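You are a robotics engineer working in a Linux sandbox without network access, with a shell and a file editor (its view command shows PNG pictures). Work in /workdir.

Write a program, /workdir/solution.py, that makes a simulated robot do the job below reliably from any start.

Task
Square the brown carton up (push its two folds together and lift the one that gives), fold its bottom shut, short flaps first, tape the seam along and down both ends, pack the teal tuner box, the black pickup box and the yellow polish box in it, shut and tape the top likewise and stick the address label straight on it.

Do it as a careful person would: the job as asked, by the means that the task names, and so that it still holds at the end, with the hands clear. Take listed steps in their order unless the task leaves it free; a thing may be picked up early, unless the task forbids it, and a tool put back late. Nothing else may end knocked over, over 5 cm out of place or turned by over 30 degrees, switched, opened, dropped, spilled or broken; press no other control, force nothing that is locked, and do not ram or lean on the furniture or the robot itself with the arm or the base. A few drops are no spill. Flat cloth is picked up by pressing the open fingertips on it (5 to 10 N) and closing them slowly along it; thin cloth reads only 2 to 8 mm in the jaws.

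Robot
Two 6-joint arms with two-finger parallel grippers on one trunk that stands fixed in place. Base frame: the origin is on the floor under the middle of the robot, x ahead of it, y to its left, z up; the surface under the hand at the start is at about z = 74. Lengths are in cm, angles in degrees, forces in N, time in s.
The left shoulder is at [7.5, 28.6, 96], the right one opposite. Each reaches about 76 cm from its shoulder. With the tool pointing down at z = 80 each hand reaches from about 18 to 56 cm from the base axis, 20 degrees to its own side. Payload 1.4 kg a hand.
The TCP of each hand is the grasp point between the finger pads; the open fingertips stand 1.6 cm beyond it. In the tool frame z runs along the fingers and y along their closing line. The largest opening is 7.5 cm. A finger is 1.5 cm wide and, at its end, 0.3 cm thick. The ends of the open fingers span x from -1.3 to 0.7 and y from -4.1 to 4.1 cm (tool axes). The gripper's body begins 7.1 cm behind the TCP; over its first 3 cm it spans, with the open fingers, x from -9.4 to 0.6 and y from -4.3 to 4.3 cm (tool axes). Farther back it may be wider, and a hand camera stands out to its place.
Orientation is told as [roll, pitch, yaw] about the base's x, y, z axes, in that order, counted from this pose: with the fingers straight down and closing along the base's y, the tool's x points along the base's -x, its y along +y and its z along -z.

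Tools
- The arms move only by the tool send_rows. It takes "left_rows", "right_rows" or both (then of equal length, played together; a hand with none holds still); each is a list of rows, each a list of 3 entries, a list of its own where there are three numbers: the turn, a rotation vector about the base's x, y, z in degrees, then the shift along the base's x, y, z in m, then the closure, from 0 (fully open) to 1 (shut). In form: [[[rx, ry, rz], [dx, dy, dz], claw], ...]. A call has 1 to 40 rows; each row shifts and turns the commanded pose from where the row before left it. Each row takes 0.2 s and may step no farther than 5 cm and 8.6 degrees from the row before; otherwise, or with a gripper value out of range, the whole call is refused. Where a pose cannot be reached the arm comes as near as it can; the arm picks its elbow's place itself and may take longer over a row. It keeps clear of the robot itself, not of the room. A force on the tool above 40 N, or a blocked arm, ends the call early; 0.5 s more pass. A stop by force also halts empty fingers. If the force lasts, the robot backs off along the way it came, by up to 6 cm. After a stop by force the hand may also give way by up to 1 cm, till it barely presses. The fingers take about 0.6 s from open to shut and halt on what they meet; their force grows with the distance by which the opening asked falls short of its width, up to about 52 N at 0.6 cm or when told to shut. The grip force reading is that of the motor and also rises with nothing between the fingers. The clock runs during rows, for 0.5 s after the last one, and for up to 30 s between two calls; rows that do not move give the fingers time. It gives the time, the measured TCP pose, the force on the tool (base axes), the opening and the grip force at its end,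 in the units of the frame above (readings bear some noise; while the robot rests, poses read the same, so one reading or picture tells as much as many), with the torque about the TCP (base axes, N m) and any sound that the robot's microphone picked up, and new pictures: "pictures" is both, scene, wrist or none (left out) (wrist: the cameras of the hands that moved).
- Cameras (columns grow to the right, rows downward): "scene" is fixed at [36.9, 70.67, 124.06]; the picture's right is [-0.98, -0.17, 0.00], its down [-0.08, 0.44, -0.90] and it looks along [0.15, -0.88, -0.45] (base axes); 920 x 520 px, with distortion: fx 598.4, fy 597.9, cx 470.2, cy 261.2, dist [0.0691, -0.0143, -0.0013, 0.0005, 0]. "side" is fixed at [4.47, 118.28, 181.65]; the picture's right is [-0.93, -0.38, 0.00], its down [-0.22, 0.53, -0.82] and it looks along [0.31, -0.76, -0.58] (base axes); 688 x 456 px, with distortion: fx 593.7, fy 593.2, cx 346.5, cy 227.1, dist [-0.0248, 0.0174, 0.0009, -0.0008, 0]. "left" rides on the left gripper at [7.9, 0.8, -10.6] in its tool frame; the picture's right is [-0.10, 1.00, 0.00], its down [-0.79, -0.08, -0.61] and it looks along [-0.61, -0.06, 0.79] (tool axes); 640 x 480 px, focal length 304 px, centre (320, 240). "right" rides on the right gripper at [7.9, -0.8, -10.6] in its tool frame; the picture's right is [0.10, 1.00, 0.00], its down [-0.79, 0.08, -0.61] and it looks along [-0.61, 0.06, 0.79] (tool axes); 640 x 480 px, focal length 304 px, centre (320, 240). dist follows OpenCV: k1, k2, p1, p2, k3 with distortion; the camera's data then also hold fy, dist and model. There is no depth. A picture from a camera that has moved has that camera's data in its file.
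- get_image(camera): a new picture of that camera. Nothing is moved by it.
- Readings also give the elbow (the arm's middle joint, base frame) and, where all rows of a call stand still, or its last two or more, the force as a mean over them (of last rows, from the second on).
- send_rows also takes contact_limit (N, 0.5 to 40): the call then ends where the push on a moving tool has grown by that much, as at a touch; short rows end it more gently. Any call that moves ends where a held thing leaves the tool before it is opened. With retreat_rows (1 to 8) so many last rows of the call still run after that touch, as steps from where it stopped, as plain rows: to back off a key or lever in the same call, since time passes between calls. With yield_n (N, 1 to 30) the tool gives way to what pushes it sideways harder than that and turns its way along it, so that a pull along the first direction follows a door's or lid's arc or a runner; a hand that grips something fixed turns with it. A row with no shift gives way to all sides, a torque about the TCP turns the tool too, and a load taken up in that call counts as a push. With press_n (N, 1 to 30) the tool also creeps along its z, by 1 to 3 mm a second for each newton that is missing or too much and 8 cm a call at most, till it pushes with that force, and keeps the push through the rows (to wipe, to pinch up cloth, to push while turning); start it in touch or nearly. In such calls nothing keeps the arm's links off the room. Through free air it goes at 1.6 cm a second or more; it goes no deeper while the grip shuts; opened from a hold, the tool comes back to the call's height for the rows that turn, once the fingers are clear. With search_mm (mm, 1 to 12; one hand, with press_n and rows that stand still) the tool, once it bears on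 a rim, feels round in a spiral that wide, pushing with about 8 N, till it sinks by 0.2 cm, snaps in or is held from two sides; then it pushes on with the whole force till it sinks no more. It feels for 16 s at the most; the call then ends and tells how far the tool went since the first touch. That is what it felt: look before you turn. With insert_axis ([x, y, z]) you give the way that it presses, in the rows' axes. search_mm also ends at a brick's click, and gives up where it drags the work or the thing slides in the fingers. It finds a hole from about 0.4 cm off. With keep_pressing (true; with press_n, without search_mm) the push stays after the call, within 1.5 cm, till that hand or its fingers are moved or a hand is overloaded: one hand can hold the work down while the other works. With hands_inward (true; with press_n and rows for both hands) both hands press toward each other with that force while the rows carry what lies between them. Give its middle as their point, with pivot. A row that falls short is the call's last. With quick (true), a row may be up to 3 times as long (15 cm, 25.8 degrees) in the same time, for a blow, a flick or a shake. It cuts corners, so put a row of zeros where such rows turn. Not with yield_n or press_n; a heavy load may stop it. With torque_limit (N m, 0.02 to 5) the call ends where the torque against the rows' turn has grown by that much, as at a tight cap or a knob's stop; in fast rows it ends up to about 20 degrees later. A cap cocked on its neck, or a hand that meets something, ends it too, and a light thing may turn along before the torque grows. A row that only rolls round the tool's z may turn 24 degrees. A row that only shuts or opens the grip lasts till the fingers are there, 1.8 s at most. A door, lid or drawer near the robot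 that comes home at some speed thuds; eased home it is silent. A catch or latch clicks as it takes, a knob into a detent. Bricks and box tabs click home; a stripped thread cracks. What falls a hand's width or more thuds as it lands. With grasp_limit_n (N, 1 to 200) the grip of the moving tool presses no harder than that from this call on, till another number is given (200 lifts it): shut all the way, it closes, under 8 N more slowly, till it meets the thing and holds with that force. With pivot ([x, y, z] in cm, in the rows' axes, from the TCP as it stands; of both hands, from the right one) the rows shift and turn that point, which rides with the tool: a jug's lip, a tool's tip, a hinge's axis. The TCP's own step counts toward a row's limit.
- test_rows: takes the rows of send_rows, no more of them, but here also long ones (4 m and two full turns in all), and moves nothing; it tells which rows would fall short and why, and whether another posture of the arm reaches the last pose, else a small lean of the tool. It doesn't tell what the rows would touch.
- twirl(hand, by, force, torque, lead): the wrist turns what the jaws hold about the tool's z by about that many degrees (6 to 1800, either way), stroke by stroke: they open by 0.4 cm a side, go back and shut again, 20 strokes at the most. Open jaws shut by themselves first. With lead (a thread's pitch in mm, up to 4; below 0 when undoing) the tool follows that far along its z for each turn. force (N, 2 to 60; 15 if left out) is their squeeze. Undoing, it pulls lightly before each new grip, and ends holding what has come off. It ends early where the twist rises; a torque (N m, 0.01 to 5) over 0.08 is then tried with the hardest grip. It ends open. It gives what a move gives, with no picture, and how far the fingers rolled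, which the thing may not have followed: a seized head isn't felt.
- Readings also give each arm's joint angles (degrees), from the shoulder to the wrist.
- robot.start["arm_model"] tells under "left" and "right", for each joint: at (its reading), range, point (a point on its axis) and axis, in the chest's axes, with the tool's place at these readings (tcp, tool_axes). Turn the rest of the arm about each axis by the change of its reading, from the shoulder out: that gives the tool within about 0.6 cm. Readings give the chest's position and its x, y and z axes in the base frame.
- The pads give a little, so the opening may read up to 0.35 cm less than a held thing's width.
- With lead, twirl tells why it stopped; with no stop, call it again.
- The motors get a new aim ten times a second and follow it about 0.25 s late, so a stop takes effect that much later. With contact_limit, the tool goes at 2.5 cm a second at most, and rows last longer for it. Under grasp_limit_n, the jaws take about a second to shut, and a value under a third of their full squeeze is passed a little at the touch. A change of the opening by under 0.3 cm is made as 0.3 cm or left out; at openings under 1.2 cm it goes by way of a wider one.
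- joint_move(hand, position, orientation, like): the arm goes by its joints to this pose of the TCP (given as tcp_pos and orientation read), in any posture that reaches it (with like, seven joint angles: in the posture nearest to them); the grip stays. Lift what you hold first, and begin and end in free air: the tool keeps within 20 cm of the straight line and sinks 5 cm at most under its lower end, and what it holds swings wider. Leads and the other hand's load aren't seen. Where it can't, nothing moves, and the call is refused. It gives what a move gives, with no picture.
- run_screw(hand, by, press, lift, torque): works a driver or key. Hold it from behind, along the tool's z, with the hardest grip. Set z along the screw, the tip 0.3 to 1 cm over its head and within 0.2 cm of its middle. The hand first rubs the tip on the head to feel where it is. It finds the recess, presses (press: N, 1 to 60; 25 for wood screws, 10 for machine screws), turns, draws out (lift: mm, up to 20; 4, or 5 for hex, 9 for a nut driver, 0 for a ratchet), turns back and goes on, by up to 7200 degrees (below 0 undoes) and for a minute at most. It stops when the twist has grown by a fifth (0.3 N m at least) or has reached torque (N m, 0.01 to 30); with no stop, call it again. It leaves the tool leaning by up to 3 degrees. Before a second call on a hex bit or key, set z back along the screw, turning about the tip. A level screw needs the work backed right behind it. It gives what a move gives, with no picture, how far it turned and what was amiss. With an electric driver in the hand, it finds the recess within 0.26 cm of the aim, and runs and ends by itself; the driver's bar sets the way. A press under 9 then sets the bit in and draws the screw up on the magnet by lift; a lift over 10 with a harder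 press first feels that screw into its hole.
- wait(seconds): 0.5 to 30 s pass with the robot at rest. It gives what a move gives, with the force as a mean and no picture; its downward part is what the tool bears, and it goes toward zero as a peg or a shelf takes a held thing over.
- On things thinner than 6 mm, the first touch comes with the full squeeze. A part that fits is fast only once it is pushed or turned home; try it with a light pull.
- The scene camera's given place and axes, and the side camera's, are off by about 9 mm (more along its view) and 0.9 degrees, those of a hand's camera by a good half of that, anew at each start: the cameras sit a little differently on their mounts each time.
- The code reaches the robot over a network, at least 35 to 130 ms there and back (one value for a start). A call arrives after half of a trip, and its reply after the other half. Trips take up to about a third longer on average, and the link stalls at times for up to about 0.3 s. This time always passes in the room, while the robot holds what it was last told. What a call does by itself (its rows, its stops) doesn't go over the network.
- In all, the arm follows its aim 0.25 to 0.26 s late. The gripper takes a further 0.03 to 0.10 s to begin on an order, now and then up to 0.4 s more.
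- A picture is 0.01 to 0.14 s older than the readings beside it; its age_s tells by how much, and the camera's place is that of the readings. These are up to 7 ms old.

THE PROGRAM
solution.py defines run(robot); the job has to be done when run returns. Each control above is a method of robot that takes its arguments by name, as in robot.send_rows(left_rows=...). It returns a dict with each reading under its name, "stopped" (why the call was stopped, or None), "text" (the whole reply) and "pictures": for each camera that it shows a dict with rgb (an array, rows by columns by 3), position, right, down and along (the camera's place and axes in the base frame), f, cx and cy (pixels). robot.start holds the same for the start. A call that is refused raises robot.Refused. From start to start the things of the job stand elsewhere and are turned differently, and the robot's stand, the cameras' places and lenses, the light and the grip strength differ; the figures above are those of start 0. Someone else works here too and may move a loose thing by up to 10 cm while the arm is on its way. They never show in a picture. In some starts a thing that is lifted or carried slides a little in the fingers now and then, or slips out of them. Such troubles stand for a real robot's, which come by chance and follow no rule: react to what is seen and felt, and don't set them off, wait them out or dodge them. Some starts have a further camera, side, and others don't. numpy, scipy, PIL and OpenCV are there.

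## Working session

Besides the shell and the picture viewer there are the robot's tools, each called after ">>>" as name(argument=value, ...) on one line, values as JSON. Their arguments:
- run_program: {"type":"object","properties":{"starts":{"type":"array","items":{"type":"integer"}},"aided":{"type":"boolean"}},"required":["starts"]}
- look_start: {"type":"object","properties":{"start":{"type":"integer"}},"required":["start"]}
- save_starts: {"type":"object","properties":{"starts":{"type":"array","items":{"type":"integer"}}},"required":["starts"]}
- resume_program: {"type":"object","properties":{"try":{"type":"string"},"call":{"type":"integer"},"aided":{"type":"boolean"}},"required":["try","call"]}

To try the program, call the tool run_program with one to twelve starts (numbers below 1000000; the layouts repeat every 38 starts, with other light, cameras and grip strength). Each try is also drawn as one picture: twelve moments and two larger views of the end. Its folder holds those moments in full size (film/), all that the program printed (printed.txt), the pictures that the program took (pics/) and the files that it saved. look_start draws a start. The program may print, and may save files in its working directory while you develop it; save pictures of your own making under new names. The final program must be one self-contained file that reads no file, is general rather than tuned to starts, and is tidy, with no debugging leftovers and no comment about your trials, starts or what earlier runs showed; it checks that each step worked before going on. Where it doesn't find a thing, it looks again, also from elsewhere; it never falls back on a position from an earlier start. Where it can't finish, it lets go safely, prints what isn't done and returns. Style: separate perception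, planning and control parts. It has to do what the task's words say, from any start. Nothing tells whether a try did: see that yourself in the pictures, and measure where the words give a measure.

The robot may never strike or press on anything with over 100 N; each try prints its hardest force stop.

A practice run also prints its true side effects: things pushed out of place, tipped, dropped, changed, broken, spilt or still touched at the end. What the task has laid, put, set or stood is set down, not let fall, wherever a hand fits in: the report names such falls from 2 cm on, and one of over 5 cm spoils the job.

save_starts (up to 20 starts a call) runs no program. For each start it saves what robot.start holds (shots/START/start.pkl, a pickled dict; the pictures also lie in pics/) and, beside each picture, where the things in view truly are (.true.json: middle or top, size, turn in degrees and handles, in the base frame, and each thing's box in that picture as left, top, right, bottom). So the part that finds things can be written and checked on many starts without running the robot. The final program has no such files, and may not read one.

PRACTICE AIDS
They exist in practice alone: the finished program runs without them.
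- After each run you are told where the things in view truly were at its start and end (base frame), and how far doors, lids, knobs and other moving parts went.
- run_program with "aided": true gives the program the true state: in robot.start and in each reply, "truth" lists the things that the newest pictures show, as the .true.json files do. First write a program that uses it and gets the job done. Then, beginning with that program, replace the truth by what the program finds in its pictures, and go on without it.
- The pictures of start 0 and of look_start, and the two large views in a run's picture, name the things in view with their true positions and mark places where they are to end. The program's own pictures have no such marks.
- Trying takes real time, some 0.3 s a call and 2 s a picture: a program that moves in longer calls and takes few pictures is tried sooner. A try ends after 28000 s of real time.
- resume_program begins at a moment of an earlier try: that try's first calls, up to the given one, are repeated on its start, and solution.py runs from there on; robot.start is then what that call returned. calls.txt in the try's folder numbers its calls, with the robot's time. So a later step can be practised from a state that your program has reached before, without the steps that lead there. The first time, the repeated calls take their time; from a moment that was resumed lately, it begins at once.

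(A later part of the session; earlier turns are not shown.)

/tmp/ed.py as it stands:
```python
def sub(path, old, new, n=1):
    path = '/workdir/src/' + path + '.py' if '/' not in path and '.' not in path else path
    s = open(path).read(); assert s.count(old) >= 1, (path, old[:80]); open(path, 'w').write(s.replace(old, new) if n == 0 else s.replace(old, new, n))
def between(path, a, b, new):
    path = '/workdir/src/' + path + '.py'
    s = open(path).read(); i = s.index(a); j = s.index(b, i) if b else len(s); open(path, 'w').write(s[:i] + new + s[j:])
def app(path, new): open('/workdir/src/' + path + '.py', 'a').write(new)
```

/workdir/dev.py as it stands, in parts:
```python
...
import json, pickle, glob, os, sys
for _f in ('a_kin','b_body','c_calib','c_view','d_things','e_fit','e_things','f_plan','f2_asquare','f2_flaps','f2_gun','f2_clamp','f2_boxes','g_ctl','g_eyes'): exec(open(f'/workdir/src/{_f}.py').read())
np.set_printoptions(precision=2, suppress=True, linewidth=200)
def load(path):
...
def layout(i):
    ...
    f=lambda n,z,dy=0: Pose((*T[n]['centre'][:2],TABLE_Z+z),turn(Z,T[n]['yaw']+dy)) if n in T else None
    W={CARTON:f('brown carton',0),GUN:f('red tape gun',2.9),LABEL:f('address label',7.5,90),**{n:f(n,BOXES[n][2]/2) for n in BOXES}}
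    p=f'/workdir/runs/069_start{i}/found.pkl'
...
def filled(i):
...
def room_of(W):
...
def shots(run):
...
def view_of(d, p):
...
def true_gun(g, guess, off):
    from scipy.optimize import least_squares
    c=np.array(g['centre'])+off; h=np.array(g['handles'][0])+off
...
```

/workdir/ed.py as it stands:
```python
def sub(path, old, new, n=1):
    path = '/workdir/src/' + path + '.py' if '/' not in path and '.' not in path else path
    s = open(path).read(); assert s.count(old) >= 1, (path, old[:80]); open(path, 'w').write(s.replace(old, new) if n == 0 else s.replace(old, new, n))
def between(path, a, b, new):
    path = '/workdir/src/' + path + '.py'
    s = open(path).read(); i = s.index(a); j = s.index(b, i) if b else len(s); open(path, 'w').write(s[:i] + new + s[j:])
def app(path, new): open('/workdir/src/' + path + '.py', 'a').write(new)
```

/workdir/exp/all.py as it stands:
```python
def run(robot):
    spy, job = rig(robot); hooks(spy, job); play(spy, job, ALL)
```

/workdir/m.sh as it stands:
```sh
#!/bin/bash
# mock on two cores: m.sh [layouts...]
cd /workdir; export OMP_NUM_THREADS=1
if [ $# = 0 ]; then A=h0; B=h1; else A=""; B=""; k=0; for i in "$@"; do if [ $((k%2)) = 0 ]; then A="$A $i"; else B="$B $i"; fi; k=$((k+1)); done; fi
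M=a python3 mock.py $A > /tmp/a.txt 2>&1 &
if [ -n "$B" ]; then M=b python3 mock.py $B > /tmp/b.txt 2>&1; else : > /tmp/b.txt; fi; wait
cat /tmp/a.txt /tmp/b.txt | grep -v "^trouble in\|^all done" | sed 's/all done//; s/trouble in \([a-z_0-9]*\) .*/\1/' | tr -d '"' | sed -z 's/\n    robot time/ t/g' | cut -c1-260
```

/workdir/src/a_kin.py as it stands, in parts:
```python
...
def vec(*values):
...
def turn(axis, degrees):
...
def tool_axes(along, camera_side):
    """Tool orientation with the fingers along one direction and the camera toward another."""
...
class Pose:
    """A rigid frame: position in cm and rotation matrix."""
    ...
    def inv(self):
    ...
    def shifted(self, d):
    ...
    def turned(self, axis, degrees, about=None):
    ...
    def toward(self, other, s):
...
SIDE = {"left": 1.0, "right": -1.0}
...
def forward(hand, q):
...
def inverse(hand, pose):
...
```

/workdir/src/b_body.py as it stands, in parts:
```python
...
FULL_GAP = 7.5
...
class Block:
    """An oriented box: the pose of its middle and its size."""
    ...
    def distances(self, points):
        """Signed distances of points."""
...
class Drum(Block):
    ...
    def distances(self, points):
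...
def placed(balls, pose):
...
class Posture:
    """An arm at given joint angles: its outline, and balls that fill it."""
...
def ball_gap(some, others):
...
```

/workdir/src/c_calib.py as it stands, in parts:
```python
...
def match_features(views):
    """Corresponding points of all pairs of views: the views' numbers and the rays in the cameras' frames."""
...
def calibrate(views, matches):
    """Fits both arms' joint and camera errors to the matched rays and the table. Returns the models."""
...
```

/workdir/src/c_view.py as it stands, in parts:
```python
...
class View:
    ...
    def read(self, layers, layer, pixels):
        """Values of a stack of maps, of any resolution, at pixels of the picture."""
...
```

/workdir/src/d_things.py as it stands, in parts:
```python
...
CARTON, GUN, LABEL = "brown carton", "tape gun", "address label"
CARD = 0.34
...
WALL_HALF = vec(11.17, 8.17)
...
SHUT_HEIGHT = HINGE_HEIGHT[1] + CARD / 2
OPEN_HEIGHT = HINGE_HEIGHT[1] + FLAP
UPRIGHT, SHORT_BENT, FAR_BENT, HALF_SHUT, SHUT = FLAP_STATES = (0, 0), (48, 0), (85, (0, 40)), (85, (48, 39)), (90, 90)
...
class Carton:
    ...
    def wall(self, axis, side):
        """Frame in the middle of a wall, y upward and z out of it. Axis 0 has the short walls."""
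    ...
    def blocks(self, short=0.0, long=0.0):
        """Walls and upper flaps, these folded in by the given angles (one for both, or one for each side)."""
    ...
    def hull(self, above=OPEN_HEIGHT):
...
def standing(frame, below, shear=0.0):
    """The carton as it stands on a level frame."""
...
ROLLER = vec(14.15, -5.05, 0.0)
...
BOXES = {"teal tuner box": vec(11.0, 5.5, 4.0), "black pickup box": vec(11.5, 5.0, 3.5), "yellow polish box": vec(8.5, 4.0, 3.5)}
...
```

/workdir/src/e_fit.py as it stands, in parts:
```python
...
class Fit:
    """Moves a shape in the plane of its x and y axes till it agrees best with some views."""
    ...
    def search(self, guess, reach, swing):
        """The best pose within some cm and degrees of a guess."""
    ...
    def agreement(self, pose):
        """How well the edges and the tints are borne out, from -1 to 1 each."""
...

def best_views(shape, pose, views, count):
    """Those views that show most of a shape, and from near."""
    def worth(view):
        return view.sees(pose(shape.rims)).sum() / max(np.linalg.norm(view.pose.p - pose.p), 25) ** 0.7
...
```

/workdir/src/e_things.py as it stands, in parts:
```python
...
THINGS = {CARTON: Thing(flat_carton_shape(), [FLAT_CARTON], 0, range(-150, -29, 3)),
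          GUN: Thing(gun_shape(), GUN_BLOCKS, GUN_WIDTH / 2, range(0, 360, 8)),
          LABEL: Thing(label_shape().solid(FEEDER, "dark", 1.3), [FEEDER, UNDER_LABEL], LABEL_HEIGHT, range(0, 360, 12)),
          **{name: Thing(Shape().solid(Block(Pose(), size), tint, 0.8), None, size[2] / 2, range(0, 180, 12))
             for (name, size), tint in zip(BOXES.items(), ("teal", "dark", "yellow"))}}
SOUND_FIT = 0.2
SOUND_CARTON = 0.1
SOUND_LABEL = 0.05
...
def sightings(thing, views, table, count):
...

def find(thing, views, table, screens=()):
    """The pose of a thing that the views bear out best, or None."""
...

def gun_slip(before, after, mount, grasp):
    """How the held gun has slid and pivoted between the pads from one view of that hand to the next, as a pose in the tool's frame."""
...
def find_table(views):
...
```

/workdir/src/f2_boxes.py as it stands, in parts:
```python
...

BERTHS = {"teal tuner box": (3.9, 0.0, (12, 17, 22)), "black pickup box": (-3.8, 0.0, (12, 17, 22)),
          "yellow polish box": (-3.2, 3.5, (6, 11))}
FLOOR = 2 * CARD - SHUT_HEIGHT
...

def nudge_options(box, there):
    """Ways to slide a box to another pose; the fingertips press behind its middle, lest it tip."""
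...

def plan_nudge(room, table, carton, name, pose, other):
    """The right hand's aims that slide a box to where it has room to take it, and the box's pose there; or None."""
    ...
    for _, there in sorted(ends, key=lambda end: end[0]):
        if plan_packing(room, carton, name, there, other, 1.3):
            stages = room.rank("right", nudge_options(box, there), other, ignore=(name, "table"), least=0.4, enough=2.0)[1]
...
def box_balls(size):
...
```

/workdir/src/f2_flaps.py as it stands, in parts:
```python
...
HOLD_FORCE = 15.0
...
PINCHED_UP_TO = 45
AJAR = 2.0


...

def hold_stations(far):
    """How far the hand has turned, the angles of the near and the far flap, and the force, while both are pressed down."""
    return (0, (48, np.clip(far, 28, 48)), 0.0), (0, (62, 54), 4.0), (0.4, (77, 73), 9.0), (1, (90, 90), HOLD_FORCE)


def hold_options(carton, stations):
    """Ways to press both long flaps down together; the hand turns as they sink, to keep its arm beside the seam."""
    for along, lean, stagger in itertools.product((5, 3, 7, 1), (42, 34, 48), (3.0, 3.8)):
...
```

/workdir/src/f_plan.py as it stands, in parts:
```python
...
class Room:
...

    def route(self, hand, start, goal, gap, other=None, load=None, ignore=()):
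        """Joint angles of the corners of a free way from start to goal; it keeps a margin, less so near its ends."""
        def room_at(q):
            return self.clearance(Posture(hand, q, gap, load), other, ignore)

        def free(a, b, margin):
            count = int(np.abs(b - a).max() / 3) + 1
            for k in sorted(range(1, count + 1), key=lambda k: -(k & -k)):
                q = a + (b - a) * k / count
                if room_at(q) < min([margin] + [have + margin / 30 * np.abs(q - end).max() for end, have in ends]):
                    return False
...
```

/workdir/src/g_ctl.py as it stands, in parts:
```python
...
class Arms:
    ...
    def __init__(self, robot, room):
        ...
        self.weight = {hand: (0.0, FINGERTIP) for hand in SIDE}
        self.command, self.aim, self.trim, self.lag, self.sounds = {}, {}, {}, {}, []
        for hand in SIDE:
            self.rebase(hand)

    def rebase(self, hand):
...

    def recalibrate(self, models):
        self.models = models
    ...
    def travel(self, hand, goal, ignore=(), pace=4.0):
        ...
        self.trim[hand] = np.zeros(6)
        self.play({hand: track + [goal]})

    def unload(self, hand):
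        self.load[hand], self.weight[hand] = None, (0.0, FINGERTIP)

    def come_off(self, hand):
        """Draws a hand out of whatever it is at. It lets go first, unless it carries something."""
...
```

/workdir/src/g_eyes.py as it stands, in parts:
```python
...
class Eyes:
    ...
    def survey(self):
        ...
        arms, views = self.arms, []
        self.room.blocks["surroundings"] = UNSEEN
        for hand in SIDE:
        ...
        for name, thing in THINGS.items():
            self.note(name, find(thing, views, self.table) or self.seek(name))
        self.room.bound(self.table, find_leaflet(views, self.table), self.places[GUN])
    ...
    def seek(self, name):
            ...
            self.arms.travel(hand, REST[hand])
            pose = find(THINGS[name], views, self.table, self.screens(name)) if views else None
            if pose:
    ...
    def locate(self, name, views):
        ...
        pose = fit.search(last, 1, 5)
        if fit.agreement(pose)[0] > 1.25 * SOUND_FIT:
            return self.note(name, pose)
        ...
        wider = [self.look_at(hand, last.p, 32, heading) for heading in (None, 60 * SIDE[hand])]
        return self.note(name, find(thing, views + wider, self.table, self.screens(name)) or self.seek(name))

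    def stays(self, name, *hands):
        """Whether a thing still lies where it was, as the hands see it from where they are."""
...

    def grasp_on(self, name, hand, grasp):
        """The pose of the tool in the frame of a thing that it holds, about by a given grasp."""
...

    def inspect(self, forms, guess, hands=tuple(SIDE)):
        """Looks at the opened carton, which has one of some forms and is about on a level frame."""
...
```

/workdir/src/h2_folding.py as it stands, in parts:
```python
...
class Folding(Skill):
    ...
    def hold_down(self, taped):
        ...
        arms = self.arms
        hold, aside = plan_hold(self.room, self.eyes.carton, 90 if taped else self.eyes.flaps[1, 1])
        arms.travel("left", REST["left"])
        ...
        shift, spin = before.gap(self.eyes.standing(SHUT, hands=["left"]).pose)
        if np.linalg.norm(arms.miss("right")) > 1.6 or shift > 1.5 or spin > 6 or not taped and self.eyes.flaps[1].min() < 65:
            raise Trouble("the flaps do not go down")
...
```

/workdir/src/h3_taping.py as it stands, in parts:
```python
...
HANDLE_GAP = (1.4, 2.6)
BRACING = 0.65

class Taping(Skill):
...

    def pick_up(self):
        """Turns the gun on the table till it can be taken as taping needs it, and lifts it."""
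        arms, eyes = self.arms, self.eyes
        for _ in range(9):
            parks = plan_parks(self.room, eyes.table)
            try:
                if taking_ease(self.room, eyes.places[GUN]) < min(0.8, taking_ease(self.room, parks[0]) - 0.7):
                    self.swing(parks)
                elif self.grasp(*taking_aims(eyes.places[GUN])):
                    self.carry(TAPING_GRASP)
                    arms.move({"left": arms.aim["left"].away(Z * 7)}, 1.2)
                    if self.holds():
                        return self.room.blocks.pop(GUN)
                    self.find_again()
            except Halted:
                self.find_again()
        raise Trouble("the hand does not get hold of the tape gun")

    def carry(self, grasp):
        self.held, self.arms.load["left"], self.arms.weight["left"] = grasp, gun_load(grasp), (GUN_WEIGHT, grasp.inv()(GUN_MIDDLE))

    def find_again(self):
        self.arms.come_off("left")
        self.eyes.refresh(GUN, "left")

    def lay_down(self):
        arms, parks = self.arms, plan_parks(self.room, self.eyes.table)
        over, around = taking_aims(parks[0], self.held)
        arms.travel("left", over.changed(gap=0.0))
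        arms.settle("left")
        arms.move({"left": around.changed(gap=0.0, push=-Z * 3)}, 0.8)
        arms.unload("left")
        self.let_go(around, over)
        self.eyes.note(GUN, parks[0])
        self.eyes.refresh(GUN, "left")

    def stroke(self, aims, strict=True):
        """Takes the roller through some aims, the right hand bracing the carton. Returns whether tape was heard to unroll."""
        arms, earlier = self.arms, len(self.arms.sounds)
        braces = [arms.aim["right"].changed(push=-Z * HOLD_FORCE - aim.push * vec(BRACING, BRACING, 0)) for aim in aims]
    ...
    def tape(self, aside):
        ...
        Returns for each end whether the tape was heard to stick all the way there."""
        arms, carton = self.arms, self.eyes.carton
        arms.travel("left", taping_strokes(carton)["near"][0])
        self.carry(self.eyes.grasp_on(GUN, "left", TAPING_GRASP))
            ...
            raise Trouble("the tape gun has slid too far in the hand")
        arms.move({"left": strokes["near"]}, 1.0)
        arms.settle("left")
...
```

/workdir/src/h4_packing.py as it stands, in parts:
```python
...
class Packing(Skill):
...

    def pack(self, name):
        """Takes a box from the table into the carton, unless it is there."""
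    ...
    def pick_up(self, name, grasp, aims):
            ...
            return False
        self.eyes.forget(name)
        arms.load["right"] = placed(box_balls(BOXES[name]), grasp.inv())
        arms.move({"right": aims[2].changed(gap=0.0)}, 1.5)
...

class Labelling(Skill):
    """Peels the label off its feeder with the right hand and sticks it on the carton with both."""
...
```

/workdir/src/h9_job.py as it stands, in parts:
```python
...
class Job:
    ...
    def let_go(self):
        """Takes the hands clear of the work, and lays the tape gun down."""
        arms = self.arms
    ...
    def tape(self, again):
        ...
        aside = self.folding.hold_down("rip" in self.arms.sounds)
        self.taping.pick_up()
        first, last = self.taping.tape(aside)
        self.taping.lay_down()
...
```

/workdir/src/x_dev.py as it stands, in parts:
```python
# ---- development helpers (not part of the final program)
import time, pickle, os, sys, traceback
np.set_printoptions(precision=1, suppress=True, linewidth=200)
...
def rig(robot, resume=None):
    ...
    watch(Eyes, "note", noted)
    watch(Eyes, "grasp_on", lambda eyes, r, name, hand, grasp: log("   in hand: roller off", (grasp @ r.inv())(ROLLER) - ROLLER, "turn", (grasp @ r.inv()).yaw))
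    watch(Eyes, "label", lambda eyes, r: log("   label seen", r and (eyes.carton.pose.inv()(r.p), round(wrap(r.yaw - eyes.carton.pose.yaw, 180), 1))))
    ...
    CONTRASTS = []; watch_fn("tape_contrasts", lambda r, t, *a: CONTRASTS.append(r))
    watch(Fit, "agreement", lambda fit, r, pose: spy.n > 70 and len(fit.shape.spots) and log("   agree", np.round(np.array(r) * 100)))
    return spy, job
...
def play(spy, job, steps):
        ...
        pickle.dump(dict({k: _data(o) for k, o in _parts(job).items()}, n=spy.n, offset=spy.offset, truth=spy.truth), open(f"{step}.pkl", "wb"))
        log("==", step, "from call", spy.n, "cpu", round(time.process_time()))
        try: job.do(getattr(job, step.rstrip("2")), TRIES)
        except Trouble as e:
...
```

```bash
cd /workdir; cat > /tmp/p.py <<'E'
from ed import *
sub('a_kin','from scipy.optimize import least_squares','from scipy.optimize import least_squares, minimize')
# --- commands after a stop
between('g_ctl','''        self.command, self.aim, self.trim, self.lag, self.sounds''','''    def recalibrate''','''        self.lag = {hand: JOINT_DROOP for hand in SIDE}
        self.command, self.aim, self.trim, self.sounds, self.stopped = {}, {}, {}, [], set()
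        for hand in SIDE:
            self.rebase(hand)

    def rebase(self, hand):
        """Finds the command that the robot holds for an arm from where that stands, if it presses on nothing."""
        q = self.readings(hand)
        self.command[hand] = forward(hand, q + np.degrees(self.carrying(hand, q) / JOINT_STIFFNESS) + self.lag[hand] - JOINT_DROOP)
        self.trim[hand], self.aim[hand] = np.zeros(6), Aim(self.pose(hand), gap=self.opening[hand])

''')
sub('g_ctl','''                    self.rebase(hand)
                raise''','''                    if f"({hand} hand): the held thing left" in (self.reply["stopped"] or ""):
                        self.unload(hand)
                    self.rebase(hand)
                    self.stopped.add(hand)
                raise''')
sub('g_ctl','''        self.play({hand: track + [goal]})
''','''        self.play({hand: track + [goal]})
        if hand in self.stopped and self.load[hand] is None:
            self.stopped.remove(hand)
            self.rebase(hand)
            self.move({hand: goal})
''')
# --- ways keep wide of the other arm
between('f_plan','''        def room_at(q):''','''        def free(a, b''','''        def room_at(q):
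            posture = Posture(hand, q, gap, load)
            return vec(self.clearance(posture, None, ignore), ball_gap(posture.bulk, other.bulk) * 0.45)

''')
sub('f_plan','''                if room_at(q) < min([margin] + [have + margin / 30 * np.abs(q - end).max() for end, have in ends]):''',
'''                if (room_at(q) < np.minimum(margin, np.minimum(*(have + margin / 30 * np.abs(q - end).max() for end, have in ends)))).any():''')
sub('f_plan','def route(self, hand, start, goal, gap, other=None, load=None','def route(self, hand, start, goal, gap, other, load=None')
sub('f_plan','''it keeps a margin, less so near its ends."""''','''it keeps a margin, less so near its ends,
        and a wider one from the other arm."""''')
# --- finding
sub('e_fit','''

def best_views''','''
    def soundness(self, pose):
        edges, tints = self.agreement(pose)
        return edges + tints / 4


def best_views''')
between('e_things','def find(thing','def gun_slip','''def find(thing, views, table, screens=(), last=None):
    """The pose of a thing that the views bear out best, or None. It lies in none of the screens, and rather near where it last was."""
    best, found = SOUND_FIT, None
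    for guess in itertools.chain([last] if last else [], sightings(thing, views, table, 6)):
        fit = Fit(thing.shape, best_views(thing.shape, guess, views, 6), screens)
        pose = fit.search(guess, 1, 8)
        worth = fit.soundness(pose) - 0.06 * bool(last and last.gap(pose)[0] > 13)
        if worth > best and all(screen.distances(pose.p) > 0.5 for screen in screens):
            best, found = worth, pose
        if best > 1.8 * SOUND_FIT:
            break
    return found


''')
sub('e_things','SOUND_FIT = 0.2\n','SOUND_FIT = 0.23\n')
sub('g_eyes','find(thing, views, self.table) or self.seek(name)','find(thing, views, self.table, self.screens(name)) or self.seek(name)')
sub('g_eyes','''            pose = find(THINGS[name], views, self.table, self.screens(name)) if views else None''','''            pose = find(THINGS[name], views, self.table, self.screens(name), self.places.get(name)) if views else None''')
sub('g_eyes','if fit.agreement(pose)[0] > 1.25 * SOUND_FIT:','if fit.soundness(pose) > 1.2 * SOUND_FIT:')
sub('g_eyes','self.screens(name)) or self.seek(name))\n\n    def stays','self.screens(name), last) or self.seek(name))\n\n    def stays')
between('g_eyes','    def grasp_on','    def inspect','''    def slip(self, before):
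        """How the tape gun has moved in the left hand since a view of it."""
        return gun_slip(before, self.arms.look("left"), self.arms.models["left"].mount, TAPING_GRASP)

''')
# --- the gun
between('h3_taping','    def pick_up(self):','    def carry(self','''    def pick_up(self):
        """Turns the gun on the table till it can be taken as taping needs it, and grips it."""
        for _ in range(7):
            parks, gun = plan_parks(self.room, self.eyes.table), self.eyes.places[GUN]
            if taking_ease(self.room, gun) < min(0.8, taking_ease(self.room, parks[0]) - 0.7):
                self.swing(parks)
            elif self.grasp(*taking_aims(gun)):
                self.carry(TAPING_GRASP)
                return self.room.blocks.pop(GUN)
        raise Trouble("the hand does not get hold of the tape gun")

    def sits(self, gripped):
        """Notes how the gun has slid in the jaws since a view of it. Returns whether it can still be worked with."""
        slip = self.eyes.slip(gripped)
        self.carry(TAPING_GRASP @ slip.inv())
        aims = sum(taping_strokes(self.eyes.carton, self.held).values(), [])
        return self.holds() and np.less(slip.gap(Pose()), GUN_PLAY).all() and min(aim.margin("left") for aim in aims) > 0

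    def bring(self):
        """Takes the gun to the carton's right wall. If it slips on the way, it is laid down and taken anew."""
        arms = self.arms
        for _ in range(6):
            try:
                self.pick_up()
                gripped = arms.look("left")
                arms.move({"left": arms.aim["left"].away(Z * 7)}, 1.2)
                if self.sits(gripped):
                    arms.travel("left", taping_strokes(self.eyes.carton, self.held)["near"][0])
                    if self.sits(gripped):
                        return
            except Halted:
                arms.come_off("left")
            if arms.load["left"] is None:
                self.eyes.refresh(GUN, "left")
            else:
                self.lay_down()
        raise Trouble("the tape gun keeps slipping in the hand")

''')
between('h3_taping','    def find_again','    def lay_down','')
between('h3_taping','''        arms, carton = self.arms, self.eyes.carton
        arms.travel("left", taping_strokes''','''        arms.move({"left": strokes["near"]}''','''        self.bring()
        arms, strokes = self.arms, taping_strokes(self.eyes.carton, self.held)
''')
sub('h3_taping','BRACING = 0.65','GUN_PLAY = (1.3, 11.0)\nBRACING = 0.65')
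sub('h9_job','        self.taping.pick_up()\n','')
sub('f2_gun','-9.7','-9.3',0)
# --- holding flaps that the tape keeps down already
between('f2_flaps','def hold_stations','def hold_options','''def hold_stations(far):
    """How far the hand has turned, the angles of the near and the far flap, and the force, while both are pressed down."""
    springy = far < TAPED_DOWN
    return (0, (48, np.clip(far, 28, 48)), 0.0), (0, (62, 54), 4.0 * springy), (0.4, (77, 73), 9.0 * springy), (1, (90, 90), HOLD_FORCE)


''')
sub('f2_flaps','AJAR = 2.0','AJAR = 2.0\nTAPED_DOWN = 68')
sub('h2_folding','90 if taped else self.eyes.flaps[1, 1]','max(self.eyes.flaps[1, 1], 48 * taped)')
sub('h2_folding','if np.linalg.norm(arms.miss("right")) > 1.6 or shift','if arms.miss("right")[2] > 1.2 or np.linalg.norm(arms.miss("right")) > 2.4 or shift')
sub('x_dev','''    watch(Eyes, "grasp_on", lambda eyes, r, name, hand, grasp: log("   in hand: roller off", (grasp @ r.inv())(ROLLER) - ROLLER, "turn", (grasp @ r.inv()).yaw))''',
'''    watch(Eyes, "slip", lambda eyes, r, v: log("   slip", r.p, round(r.gap(Pose())[1], 1), "roller", (TAPING_GRASP @ r @ TAPING_GRASP.inv())(ROLLER) - ROLLER))''')
sub('x_dev','''    watch(Fit, "agreement", lambda fit, r, pose: spy.n > 70''','''    watch(Fit, "agreement", lambda fit, r, pose: spy.n > 45''')
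E
python3 /tmp/p.py; grep -n "grasp_on\|pick_up" mock*.py exp/e41.py src/*.py; grep -n "^def drag_stages" -A14 src/f2_asquare.py; grep -n "DRAG_PACES =" src/*.py; cat mock_more.py | head -60
```

```text
mock.py:34:    G['Eyes'].grasp_on = lambda s, name, hand, grasp: grasp; G['Eyes'].label = lambda s: [s.look_at(h, s.carton.pose(0, 0, 5.3), 28, drop=65) for h in G['SIDE']] and s.carton.pose
src/h3_taping.py:46:    def pick_up(self):
src/h3_taping.py:69:                self.pick_up()
src/h4_packing.py:27:                if self.pick_up(name, grasp, pick):
src/h4_packing.py:48:    def pick_up(self, name, grasp, aims):
18:def drag_stages(start, end, axes, gap):
19-    """A hand's aims: its fingertips press on a thing's top at one frame, and draw it along the table to another."""
20-    def aim(frame, z, down=0, ahead=0):
21-        return Aim.at(frame(0, 0, z), frame.R @ axes, vec(0.7, 0, 1.6), unit(end.p - start.p) * ahead - Z * down, gap)
22-
23-    return {"above": [aim(start, 7)], "near": [aim(start, 1.2)],
24-            "drag": [aim(start, 0), aim(start, -0.2, 7), aim(start, -0.2, 7, 3), aim(end, -0.2, 7, 3), aim(end, -0.2, 7)],
25-            "off": [aim(end, 0.2), aim(end, 8)]}
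26-
27-
28-def plan_drag(room, found, flat):
29-    def options(hand, x):
30-        for tilt, y, twist in itertools.product((12, 0, 24), (3, 7, 10), (0, -25, 25)):
31-            spot, axes = Pose((x, y, 1)), turn(X, tilt) @ turn(Z, twist * SIDE[hand]) @ tool_axes(-Z, -Y)
32-            yield abs(tilt - 12) / 40 + abs(y - 3) / 10 + abs(twist) / 60, drag_stages(found @ spot, flat @ spot, axes, 2.5)
src/h1_carton.py:7:DRAG_PACES = ("near", 1.5), ("drag", 0.6), ("off", 1.5)
Taping.holds = lambda s: s.arms.gap("left") < 1
_gap = Arms.gap
Arms.gap = lambda s, h: max(_gap(s, h), 0.26)
Packing.holds = lambda s, n: True
if os.environ.get("WHY"):
    _D = {}; exec(open('/workdir/dev.py').read(), _D)
    _choose = Room.choose
    def choose(s, hand, options, *others, **c):
        options = list(options)
        try: return _choose(s, hand, options, *others, **c)
        except Trouble:
            e, aims = s.rank(hand, options, *others, **{**c, 'least': -100})
            aims = sum(aims.values(), []) if isinstance(aims, dict) else aims
            print("\n  no room", hand, round(e, 1), traceback.extract_stack()[-2].name)
            for k, a in enumerate(aims):
                o = others[0] if others else None
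                o = o[k] if isinstance(o, list) else o
                w = _D['why'](s, hand, a, o, others[1] if len(others) > 1 else None, c['touched'][k] if c.get('touched') else (), c.get('ignore', ()), c.get('least', 0.8) + 0.01)
                if w: print("    ", k, a.place.round(1), w)
            raise
    Room.choose = choose
Labelling.holds = lambda s: True
```

```bash
cd /workdir; sed -i "s/G\['Eyes'\].grasp_on = lambda s, name, hand, grasp: grasp/G['Eyes'].slip = lambda s, v: G['Pose']()/" mock.py; cat > /tmp/t.py <<'E'
exec(open('/workdir/dev.py').read())
def opts(carton,name,grasp,across,height,rolls,drift):
    size=BOXES[name]; side=np.sign(across)
    for along, roll, rise in itertools.product((1.5, 3, 4.2, 0), rolls, (0, 10, 20)):
        if abs(along) + size[0] / 2 > WALL_HALF[0] - 1: continue
        edge = vec(along, across - side * size[1] / 2, FLOOR + height)
        berth = Pose((along, across, FLOOR + height + size[2] / 2)).turned(X, side * roll, edge)
        over = Pose((along / 2, across / 3, OPEN_HEIGHT + size[2] / 2 + 2), turn(Y, -rise))
        rim = Pose((along, across / 3, OPEN_HEIGHT - 4), turn(Y, -rise / 2))
        clear = berth.shifted(vec(0,-side*drift,5.2-height*0.8))
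        way = [Aim(carton.pose @ pose @ grasp, gap=size[1]) for pose in (over, rim, clear, berth.toward(clear, 0.3), berth)]
        yield rise / 100 + roll / 60, way + [aim.changed(gap=size[1] + 1.0) for aim in way[::-1]]
room=Room()
for fr in ((43.5,-1,38),(41,2,38),(40,6,38)):
  carton=standing(Pose((fr[0],fr[1],74),turn(Z,fr[2])),SHUT_HEIGHT)
  for name,across,height,rolls,drift in (("teal tuner box",3.9,0,(12,17,22),1.5),("teal tuner box",4.5,0,(12,17,22,27),1.5),("teal tuner box",4.5,0,(12,17,22,27),2.2),("black pickup box",-3.8,0,(12,17,22),1.5),("black pickup box",-4.6,0,(12,17,22,27),1.0),("black pickup box",-4.6,0,(12,17,22,27),0.3),("black pickup box",-4.2,0,(12,17,22,27),0.5),("yellow polish box",-3.2,3.5,(6,11),0.5),("yellow polish box",-4.0,3.5,(6,11,16),0.5)):
    o=[]
    for lean,along in ((10,0),(20,0),(30,0),(40,0),(20,-1.5),(20,1.5),(30,1.5),(10,1.5)):
        grasp=Pose((along,0,BOXES[name][2]/2-1.1),tool_axes(turn(Y,-lean)@-Z,-X))
        e,a=room.rank('right',opts(carton,name,grasp,across,height,rolls,drift),None,ignore=[CARTON],touched=[carton.blocks()]*10,least=-9,enough=1.4)
        R=carton.pose.R.T@a[4].pose.R@grasp.R.T
        o.append(f"{e:.1f}/{abs(round(math.degrees(math.asin(R[2,1]))))}")
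    print(fr[:2],name[:5],across,drift,*o)
E
python3 /tmp/t.py
```

```text
(43.5, -1) teal  3.9 1.5 0.7/12 1.4/17 1.4/17 1.1/17 1.3/17 1.4/17 1.4/17 0.7/12
(43.5, -1) teal  4.5 1.5 0.6/17 1.3/22 0.9/22 0.6/17 1.3/22 1.3/22 0.9/22 0.6/17
(43.5, -1) teal  4.5 2.2 0.6/17 1.0/17 0.8/17 0.6/17 1.0/17 1.0/17 0.8/17 0.6/17
(43.5, -1) black -3.8 1.5 0.3/12 1.4/17 1.4/17 1.1/17 1.3/17 1.4/17 1.4/17 0.3/12
(43.5, -1) black -4.6 1.0 0.3/17 1.4/22 1.4/22 1.1/22 1.3/22 1.4/22 1.4/22 0.1/12
(43.5, -1) black -4.6 0.3 0.3/17 1.4/22 1.4/22 1.1/22 1.3/22 1.4/22 1.4/22 0.1/12
(43.5, -1) black -4.2 0.5 0.3/12 1.4/17 1.4/22 1.1/22 1.3/17 1.4/17 1.4/22 0.3/12
(43.5, -1) yello -3.2 0.5 1.4/11 1.4/11 1.4/11 1.1/6 1.3/11 1.4/11 1.4/11 1.4/11
(43.5, -1) yello -4.0 0.5 1.4/16 1.4/16 1.4/16 1.1/16 1.3/16 1.4/16 1.4/16 1.4/16
(41, 2) teal  3.9 1.5 0.7/12 1.4/17 1.4/17 1.1/17 1.3/17 1.4/17 1.4/17 0.7/12
(41, 2) teal  4.5 1.5 0.8/17 1.3/22 0.9/22 0.6/17 1.3/22 1.3/22 0.9/22 0.8/17
(41, 2) teal  4.5 2.2 0.8/17 1.0/17 0.8/17 0.6/17 1.0/17 1.0/17 0.8/17 0.8/17
(41, 2) black -3.8 1.5 0.2/12 1.4/17 1.4/17 1.1/17 1.3/17 1.4/17 1.4/17 0.2/12
(41, 2) black -4.6 1.0 0.2/17 1.4/22 1.4/22 1.1/22 1.3/22 1.4/22 1.4/22 0.1/12
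(41, 2) black -4.6 0.3 0.3/17 1.4/22 1.4/22 1.1/22 1.3/22 1.4/22 1.4/22 0.1/12
(41, 2) black -4.2 0.5 0.3/12 1.3/17 1.4/22 1.1/22 1.3/17 1.3/17 1.4/22 0.2/12
(41, 2) yello -3.2 0.5 1.3/11 1.4/11 1.4/11 1.1/6 1.2/6 1.4/11 1.4/11 1.3/11
(41, 2) yello -4.0 0.5 1.3/16 1.4/16 1.4/16 1.1/16 1.3/16 1.4/16 1.4/16 1.3/16
(40, 6) teal  3.9 1.5 0.8/17 1.4/17 1.4/17 1.1/17 1.2/17 1.4/17 1.4/17 0.8/17
(40, 6) teal  4.5 1.5 0.8/17 1.2/22 0.9/22 0.6/17 1.2/22 1.2/22 0.9/22 0.8/17
(40, 6) teal  4.5 2.2 0.8/17 0.9/17 0.8/17 0.6/17 0.9/17 0.9/17 0.8/17 0.8/17
(40, 6) black -3.8 1.5 0.1/12 1.4/17 1.4/17 1.1/17 1.1/17 1.4/17 1.4/17 -0.0/12
(40, 6) black -4.6 1.0 0.1/17 1.3/22 1.4/22 1.1/22 1.1/22 1.3/22 1.4/22 -0.0/12
(40, 6) black -4.6 0.3 0.1/17 1.3/22 1.4/22 1.1/22 1.1/22 1.3/22 1.4/22 -0.0/12
(40, 6) black -4.2 0.5 0.1/12 1.2/17 1.4/22 1.1/22 1.1/17 1.2/17 1.4/22 -0.0/12
(40, 6) yello -3.2 0.5 1.0/6 1.4/11 1.4/11 1.1/6 1.1/6 1.4/11 1.4/11 1.0/6
(40, 6) yello -4.0 0.5 0.9/11 1.4/16 1.4/16 1.1/16 1.1/16 1.4/16 1.4/16 0.9/11
```

```bash
cd /workdir; python3 - <<'E'
s=open('/tmp/t.py').read()
s=s.replace("def opts(carton,name,grasp,across,height,rolls,drift):","def opts(carton,name,grasp,across,height,rolls,drift,op):").replace("size[1] + 1.0","size[1] + op").replace("rolls,drift),None","rolls,drift,op),None")
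i=s.index("for name,across"); j=s.index("\n",i)
s=s[:i]+'''for name,across,height,rolls,drift,op in (("teal tuner box",3.9,0,(12,17,22),0.3,1.0),("teal tuner box",3.9,0,(12,17,22),0.3,1.6),("teal tuner box",4.2,0,(14,17,20),0.5,1.4),("black pickup box",-4.3,0,(14,17,20),0.3,1.0),("black pickup box",-4.3,0,(14,17,20),0.3,1.4),("black pickup box",-4.6,0,(14,17,20),0.3,1.0),("yellow polish box",-3.6,3.5,(6,11,14),0.3,1.4)):'''+s[j:]
s=s.replace("(41,2,38),","").replace("across,drift,*o","across,drift,op,*o")
open('/tmp/t.py','w').write(s)
E
python3 /tmp/t.py; grep -h "in carton" runs/089*/log.txt runs/090*/log.txt | sort | awk '{$1="";$2="";print}' | cut -c1-60 | paste - - | column -t | head -16
```

```text
(43.5, -1) teal  3.9 0.3 1.0 0.7/12 1.4/17 1.4/17 1.1/17 1.3/17 1.4/17 1.4/17 0.7/12
(43.5, -1) teal  3.9 0.3 1.6 0.6/17 1.4/22 1.3/22 0.9/17 1.3/17 1.4/22 1.3/22 0.6/17
(43.5, -1) teal  4.2 0.5 1.4 0.6/17 1.4/20 1.4/20 1.1/20 1.3/20 1.4/20 1.4/20 0.6/17
(43.5, -1) black -4.3 0.3 1.0 0.3/14 1.4/20 1.4/20 1.1/20 1.3/17 1.4/20 1.4/20 0.2/14
(43.5, -1) black -4.3 0.3 1.4 0.3/14 1.4/20 1.4/20 1.1/20 1.3/20 1.4/20 1.4/20 0.2/14
(43.5, -1) black -4.6 0.3 1.0 0.3/14 1.4/20 1.3/20 1.0/20 1.3/20 1.4/20 1.3/20 0.3/14
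(43.5, -1) yello -3.6 0.3 1.4 1.4/14 1.4/14 1.4/14 1.1/11 1.3/11 1.4/14 1.4/14 1.4/14
(40, 6) teal  3.9 0.3 1.0 0.8/17 1.4/17 1.4/17 1.1/17 1.2/17 1.4/17 1.4/17 0.8/17
(40, 6) teal  3.9 0.3 1.6 0.8/17 1.4/22 1.3/22 0.9/17 1.2/17 1.4/22 1.3/22 0.8/17
(40, 6) teal  4.2 0.5 1.4 0.8/17 1.4/20 1.4/20 1.1/20 1.2/20 1.4/20 1.4/20 0.8/17
(40, 6) black -4.3 0.3 1.0 0.1/14 1.3/20 1.4/20 1.1/20 1.1/17 1.3/20 1.4/20 -0.1/14
(40, 6) black -4.3 0.3 1.4 0.1/14 1.2/20 1.4/20 1.1/20 1.1/20 1.2/20 1.4/20 -0.1/14
(40, 6) black -4.6 0.3 1.0 0.1/14 1.3/20 1.3/20 1.0/20 1.1/20 1.3/20 1.3/20 -0.1/14
(40, 6) yello -3.6 0.3 1.4 1.0/11 1.4/14 1.4/14 1.1/11 1.2/11 1.4/14 1.4/14 1.0/11bash: column: command not found
```

```bash
cd /workdir; cat > /tmp/p.py <<'E'
from ed import *
between('f2_boxes','BERTHS = ','def nudge_options','''BERTHS = {"teal tuner box": (4.2, 0.0, (14, 17, 20)), "black pickup box": (-4.5, 0.0, (17, 20)),
          "yellow polish box": (-3.8, 3.5, (6, 11, 14))}
FLOOR = 2 * CARD - SHUT_HEIGHT
BOX_PLAY = 1.7


def box_grasps(size):
    """Poses of the tool in a box's frame, with its jaws across the box and its fingers leaning from the camera's side."""
    for lean, along in itertools.product((10, 16, 22, 30, 38), (0, -1.5, 1.5)):
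        yield abs(lean - 20) / 100 + abs(along) / 8, Pose((along, 0, size[2] / 2 - 1.1), tool_axes(turn(Y, -lean) @ -Z, -X))


def berth_options(carton, name, grasp):
    """Ways to lower a box into the carton and to draw the open hand out. The hand leans away from the near wall."""
    (across, height, rolls), size = BERTHS[name], BOXES[name]
    side = np.sign(across)
    for along, roll, rise in itertools.product((1.5, 3, 4.2, 0), rolls, (0, 10, 20)):
        edge = vec(along, across - side * size[1] / 2, FLOOR + height)
        berth = Pose((along, across, FLOOR + height + size[2] / 2)).turned(X, side * roll, edge)
        over = Pose((along / 2, across / 3, OPEN_HEIGHT + size[2] / 2 + 2), turn(Y, -rise))
        rim = Pose((along, across / 3, OPEN_HEIGHT - 4), turn(Y, -rise / 2))
        clear = berth.shifted(vec(0, -side * 0.4, 5.2 - 0.8 * height))
        way = [Aim(carton.pose @ pose @ grasp, gap=size[1]) for pose in (over, rim, clear, berth.toward(clear, 0.3), berth)]
        yield rise / 100 + roll / 60, way + [aim.changed(gap=size[1] + 1.2) for aim in way[::-1]]


def plan_berths(room, carton, name, other):
    """The grasps by which the right hand can lower a box into the carton, with its ease, a penalty and its aims for each."""
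    berths = []
    for penalty, grasp in box_grasps(BOXES[name]):
        ease, aims = room.rank("right", berth_options(carton, name, grasp), other, ignore=[CARTON], touched=[carton.blocks()] * 10,
                               least=0.6, enough=1.4)
        if aims:
            berths.append((ease, penalty + 1.4 - ease, grasp, aims))
    return sorted(berths, key=lambda berth: berth[1])


def pick_options(box, grasp, rolls):
    """Ways to come down round a box; the hand may roll a little against it."""
    for half, roll in itertools.product((0, 180), rolls):
        pose = box.pose @ Pose((0, 0, abs(roll) / 40), turn(Z, half) @ turn(X, roll)) @ grasp
        around = Aim(pose, gap=min(FULL_GAP, box.size[1] + BOX_PLAY + abs(roll) / 20))
        yield abs(roll) / 12, [around.away(pose.R @ grasp.R.T @ Z * 5), around, around.changed(gap=box.size[1]).away(Z * 7)]


def plan_packing(room, berths, name, pose, other, least=0.9):
    """A grasp on a box, and the right hand's aims that pick it up and that put it into the carton; or None."""
    box, rolls = Block(pose, BOXES[name]), (0, -10, 10, -20, 20)[:1 if least > 0.5 else 5]
    beside = [block for near in BOXES if near != name for block in room.blocks.get(near, ())]
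    best, plan = -math.inf, None
    for _, penalty, grasp, berth in (berth for berth in berths if berth[0] >= least):
        ease, pick = room.rank("right", pick_options(box, grasp, rolls), other, ignore=(*BOXES, "table"), touched=[beside] * 3,
                               least=max(least, best + penalty), enough=1.4)
        if pick:
            best, plan = ease - penalty, (grasp, pick, berth)
    return plan


''')
sub('f2_boxes','def plan_nudge(room, table, carton, name','def plan_nudge(room, table, berths, name')
sub('f2_boxes','plan_packing(room, carton, name, there, other, 1.3)','plan_packing(room, berths, name, there, other, 1.25)')
between('h4_packing','''    def pack(self, name):''','''    def nudge''','''    way_out = ()

    def pack(self, name):
        """Takes a box from the table into the carton, unless it is there."""
        eyes, left = self.eyes, self.arms.posture("left")
        for attempt in range(10):
            if name not in eyes.places:
                return
            task = plan_berths(self.room, eyes.carton, name, left), name, eyes.places[name], left
            plan = plan_packing(self.room, *task)
            if not plan and attempt < 6 and self.nudge(name, plan_nudge(self.room, eyes.table, *task)):
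                continue
            plan = plan or plan_packing(self.room, *task, least=0.1)
            if not plan:
                raise Trouble(f"the hand has no room to take the {name}")
            grasp, pick, berth = plan
            self.way_back = pick
            try:
                if self.pick_up(name, grasp, pick):
                    self.put_in(name, berth)
            except Halted:
                self.recover(name)
        raise Trouble(f"the hand does not get the {name} into the carton")

''')
sub('h4_packing','    way_out = ()\n','    way_out = way_back = ()\n')
between('h4_packing','''        self.eyes.forget(name)
        arms.load''','class Labelling','''        self.room.blocks.pop(name)
        arms.load["right"] = placed(box_balls(BOXES[name]), grasp.inv())
        arms.move({"right": aims[2].changed(gap=0.0)}, 1.5)
        return True

    def let_go(self, pick):
        self.arms.unload("right")
        self.arms.move({"right": pick[1]}, rest=2)
        self.arms.move({"right": pick[0]}, 1.5)

    def put_in(self, name, aims):
        arms, down = self.arms, [aim.changed(gap=0.0) for aim in aims[:5]]
        arms.travel("right", down[0])
        self.way_out = aims[2::-1]
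        for aim in down[:4]:
            arms.move({"right": aim}, 1.5)
            if not self.holds(name) or np.linalg.norm(arms.miss("right")) > 1.2:
                raise Halted(f"the {name} does not go into the carton")
            arms.settle("right", within=0.25)
        arms.move({"right": down[4].changed(push=-Z * 3)}, 0.5)
        arms.unload("right")
        self.eyes.forget(name)
        arms.grip("right", aims[5].gap + 0.2)
        arms.move({"right": aims[5:]}, 1.5)
        self.way_out = ()

    def back_out(self):
        """Draws the hand out of the carton by the way that it went in, and sets a box that it still holds back on the table."""
        arms = self.arms
        for aim in self.way_out:
            if aim.place[2] > arms.place("right")[2]:
                arms.move({"right": aim.changed(gap=None)}, 1.2)
        self.way_out = ()
        if arms.load["right"] is not None and arms.gap("right") > 3:
            arms.travel("right", self.way_back[2].changed(gap=0.0))
            arms.move({"right": self.way_back[1].changed(gap=0.0)}, 1.0)
            self.let_go(self.way_back)

    def recover(self, name):
        """Finds the box and the carton again after a mishap. A box that was lost over the carton's opening lies in it."""
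        arms, eyes = self.arms, self.eyes
        if arms.gap("right") < 1.0:
            arms.unload("right")
        if arms.load["right"] is None and eyes.carton.hull(40).distances(arms.pose("right").p) < -2.5:
            eyes.forget(name)
        if not self.way_out:
            arms.come_off("right")
        self.back_out()
        if name in eyes.places:
            eyes.locate(name, [eyes.look_at("right", eyes.places[name].p, 26)])
        eyes.standing(UPRIGHT)


''')
sub('h9_job','''        arms = self.arms
        for hand in SIDE:
            arms.come_off(hand)''','''        arms = self.arms
        with contextlib.suppress(Trouble):
            self.packing.back_out()
        for hand in SIDE:
            arms.come_off(hand)''')
sub('h9_job','"""Takes the hands clear of the work, and lays the tape gun down."""','"""Takes the hands clear of the work, and sets down what they carry."""')
E
python3 /tmp/p.py; cat > /tmp/t.py <<'E'
exec(open('/workdir/dev.py').read())
import time
left=Posture('left',inverse('left',REST['left'].pose),7.5)
for i in map(int,sys.argv[1:]):
    W=filled(i); room=room_of(W); e=W['table']; table=Block(Pose((e[0]+50,e[1]+100,54)),(100,200,40))
    carton=standing(plan_work_place(room,table),SHUT_HEIGHT); room.blocks[CARTON]=[carton.hull()]; o=[]
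    for name in BOXES:
        t=time.time(); B=plan_berths(room,carton,name,left); p=plan_packing(room,B,name,W[name],left)
        if p: o.append('ok')
        else:
            n=plan_nudge(room,table,B,name,W[name],left)
            o.append(f"nudge{np.linalg.norm(n[1].p-W[name].p):.0f}" if n else 'tight' if plan_packing(room,B,name,W[name],left,0.1) else 'NONE')
        room.blocks.pop(name)
    if o!=['ok']*3: print(i,*o,round(time.time()-t,1),end=' | ')
E
(OMP_NUM_THREADS=1 python3 /tmp/t.py $(seq 0 18) & OMP_NUM_THREADS=1 python3 /tmp/t.py $(seq 19 37); wait)
```

```text
21 ok tight ok 3.9 | 23 ok ok nudge3 4.4 | 28 ok ok nudge3 2.8 | 34 ok nudge3 ok 2.9 | 36 ok ok nudge3 3.3 | 9 ok ok nudge6 3.0 | 18 ok ok nudge3 4.4 | 
```

```bash
cd /workdir; cat > /tmp/p.py <<'E'
from ed import *
sub('h4_packing','''        if arms.load["right"] is None and eyes.carton.hull(40).distances(arms.pose("right").p) < -2.5:
''','''        lost = arms.load["right"] is None and name not in self.room.blocks
        if lost and eyes.carton.hull(40).distances(arms.pose("right").p) < -2.5:
''')
sub('x_dev','''"cpu", round(time.process_time()))
        try''','''"cpu", round(time.process_time()), "MB", resource.getrusage(0).ru_maxrss // 1024)
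        try''')
sub('x_dev','import time,','import resource, time,')
E
python3 /tmp/p.py; ./b.sh exp/e41.py exp/all.py; SHEAR=12 WHY=1 ./m.sh 9 34 2>&1 | tail -12; cat > /tmp/t.py <<'E'
import resource
exec(open('/workdir/dev.py').read())
run=sys.argv[1]
S=shots(run)[:24]; V=[view_of(d,p) for d,p in S]; T=S[-1][0]['truth']
M=calibrate(V,match_features(V)); table=find_table(V); room=Room(); o=[]
for n,t in THINGS.items():
    p=find(t,V,table,room.obstacles(('table','surroundings',n))); room.put(n,p); tn={GUN:'red tape gun'}.get(n,n)
    o.append((n[:5],round(float(np.linalg.norm(p.p[:2]-T[tn]['centre'][:2])),1) if tn in T else None))
print(run,o,resource.getrusage(0).ru_maxrss//1024)
E
for s in 59 50; do OMP_NUM_THREADS=1 python3 /tmp/t.py 090_start$s & done; wait; free -m | head -2
```

```text
9  t 679 cpu 62 []
34  t 698 cpu 72 []
090_start50 [('brown', 0.1), ('tape ', 0.2), ('addre', 0.2), ('teal ', 0.1), ('black', 0.1), ('yello', 0.0)] 289
090_start59 [('brown', 0.1), ('tape ', 0.2), ('addre', 0.5), ('teal ', 0.3), ('black', 0.4), ('yello', 0.2)] 282
               total        used        free      shared  buff/cache   available
Mem:            3984         408        3426          13         388        3576
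```

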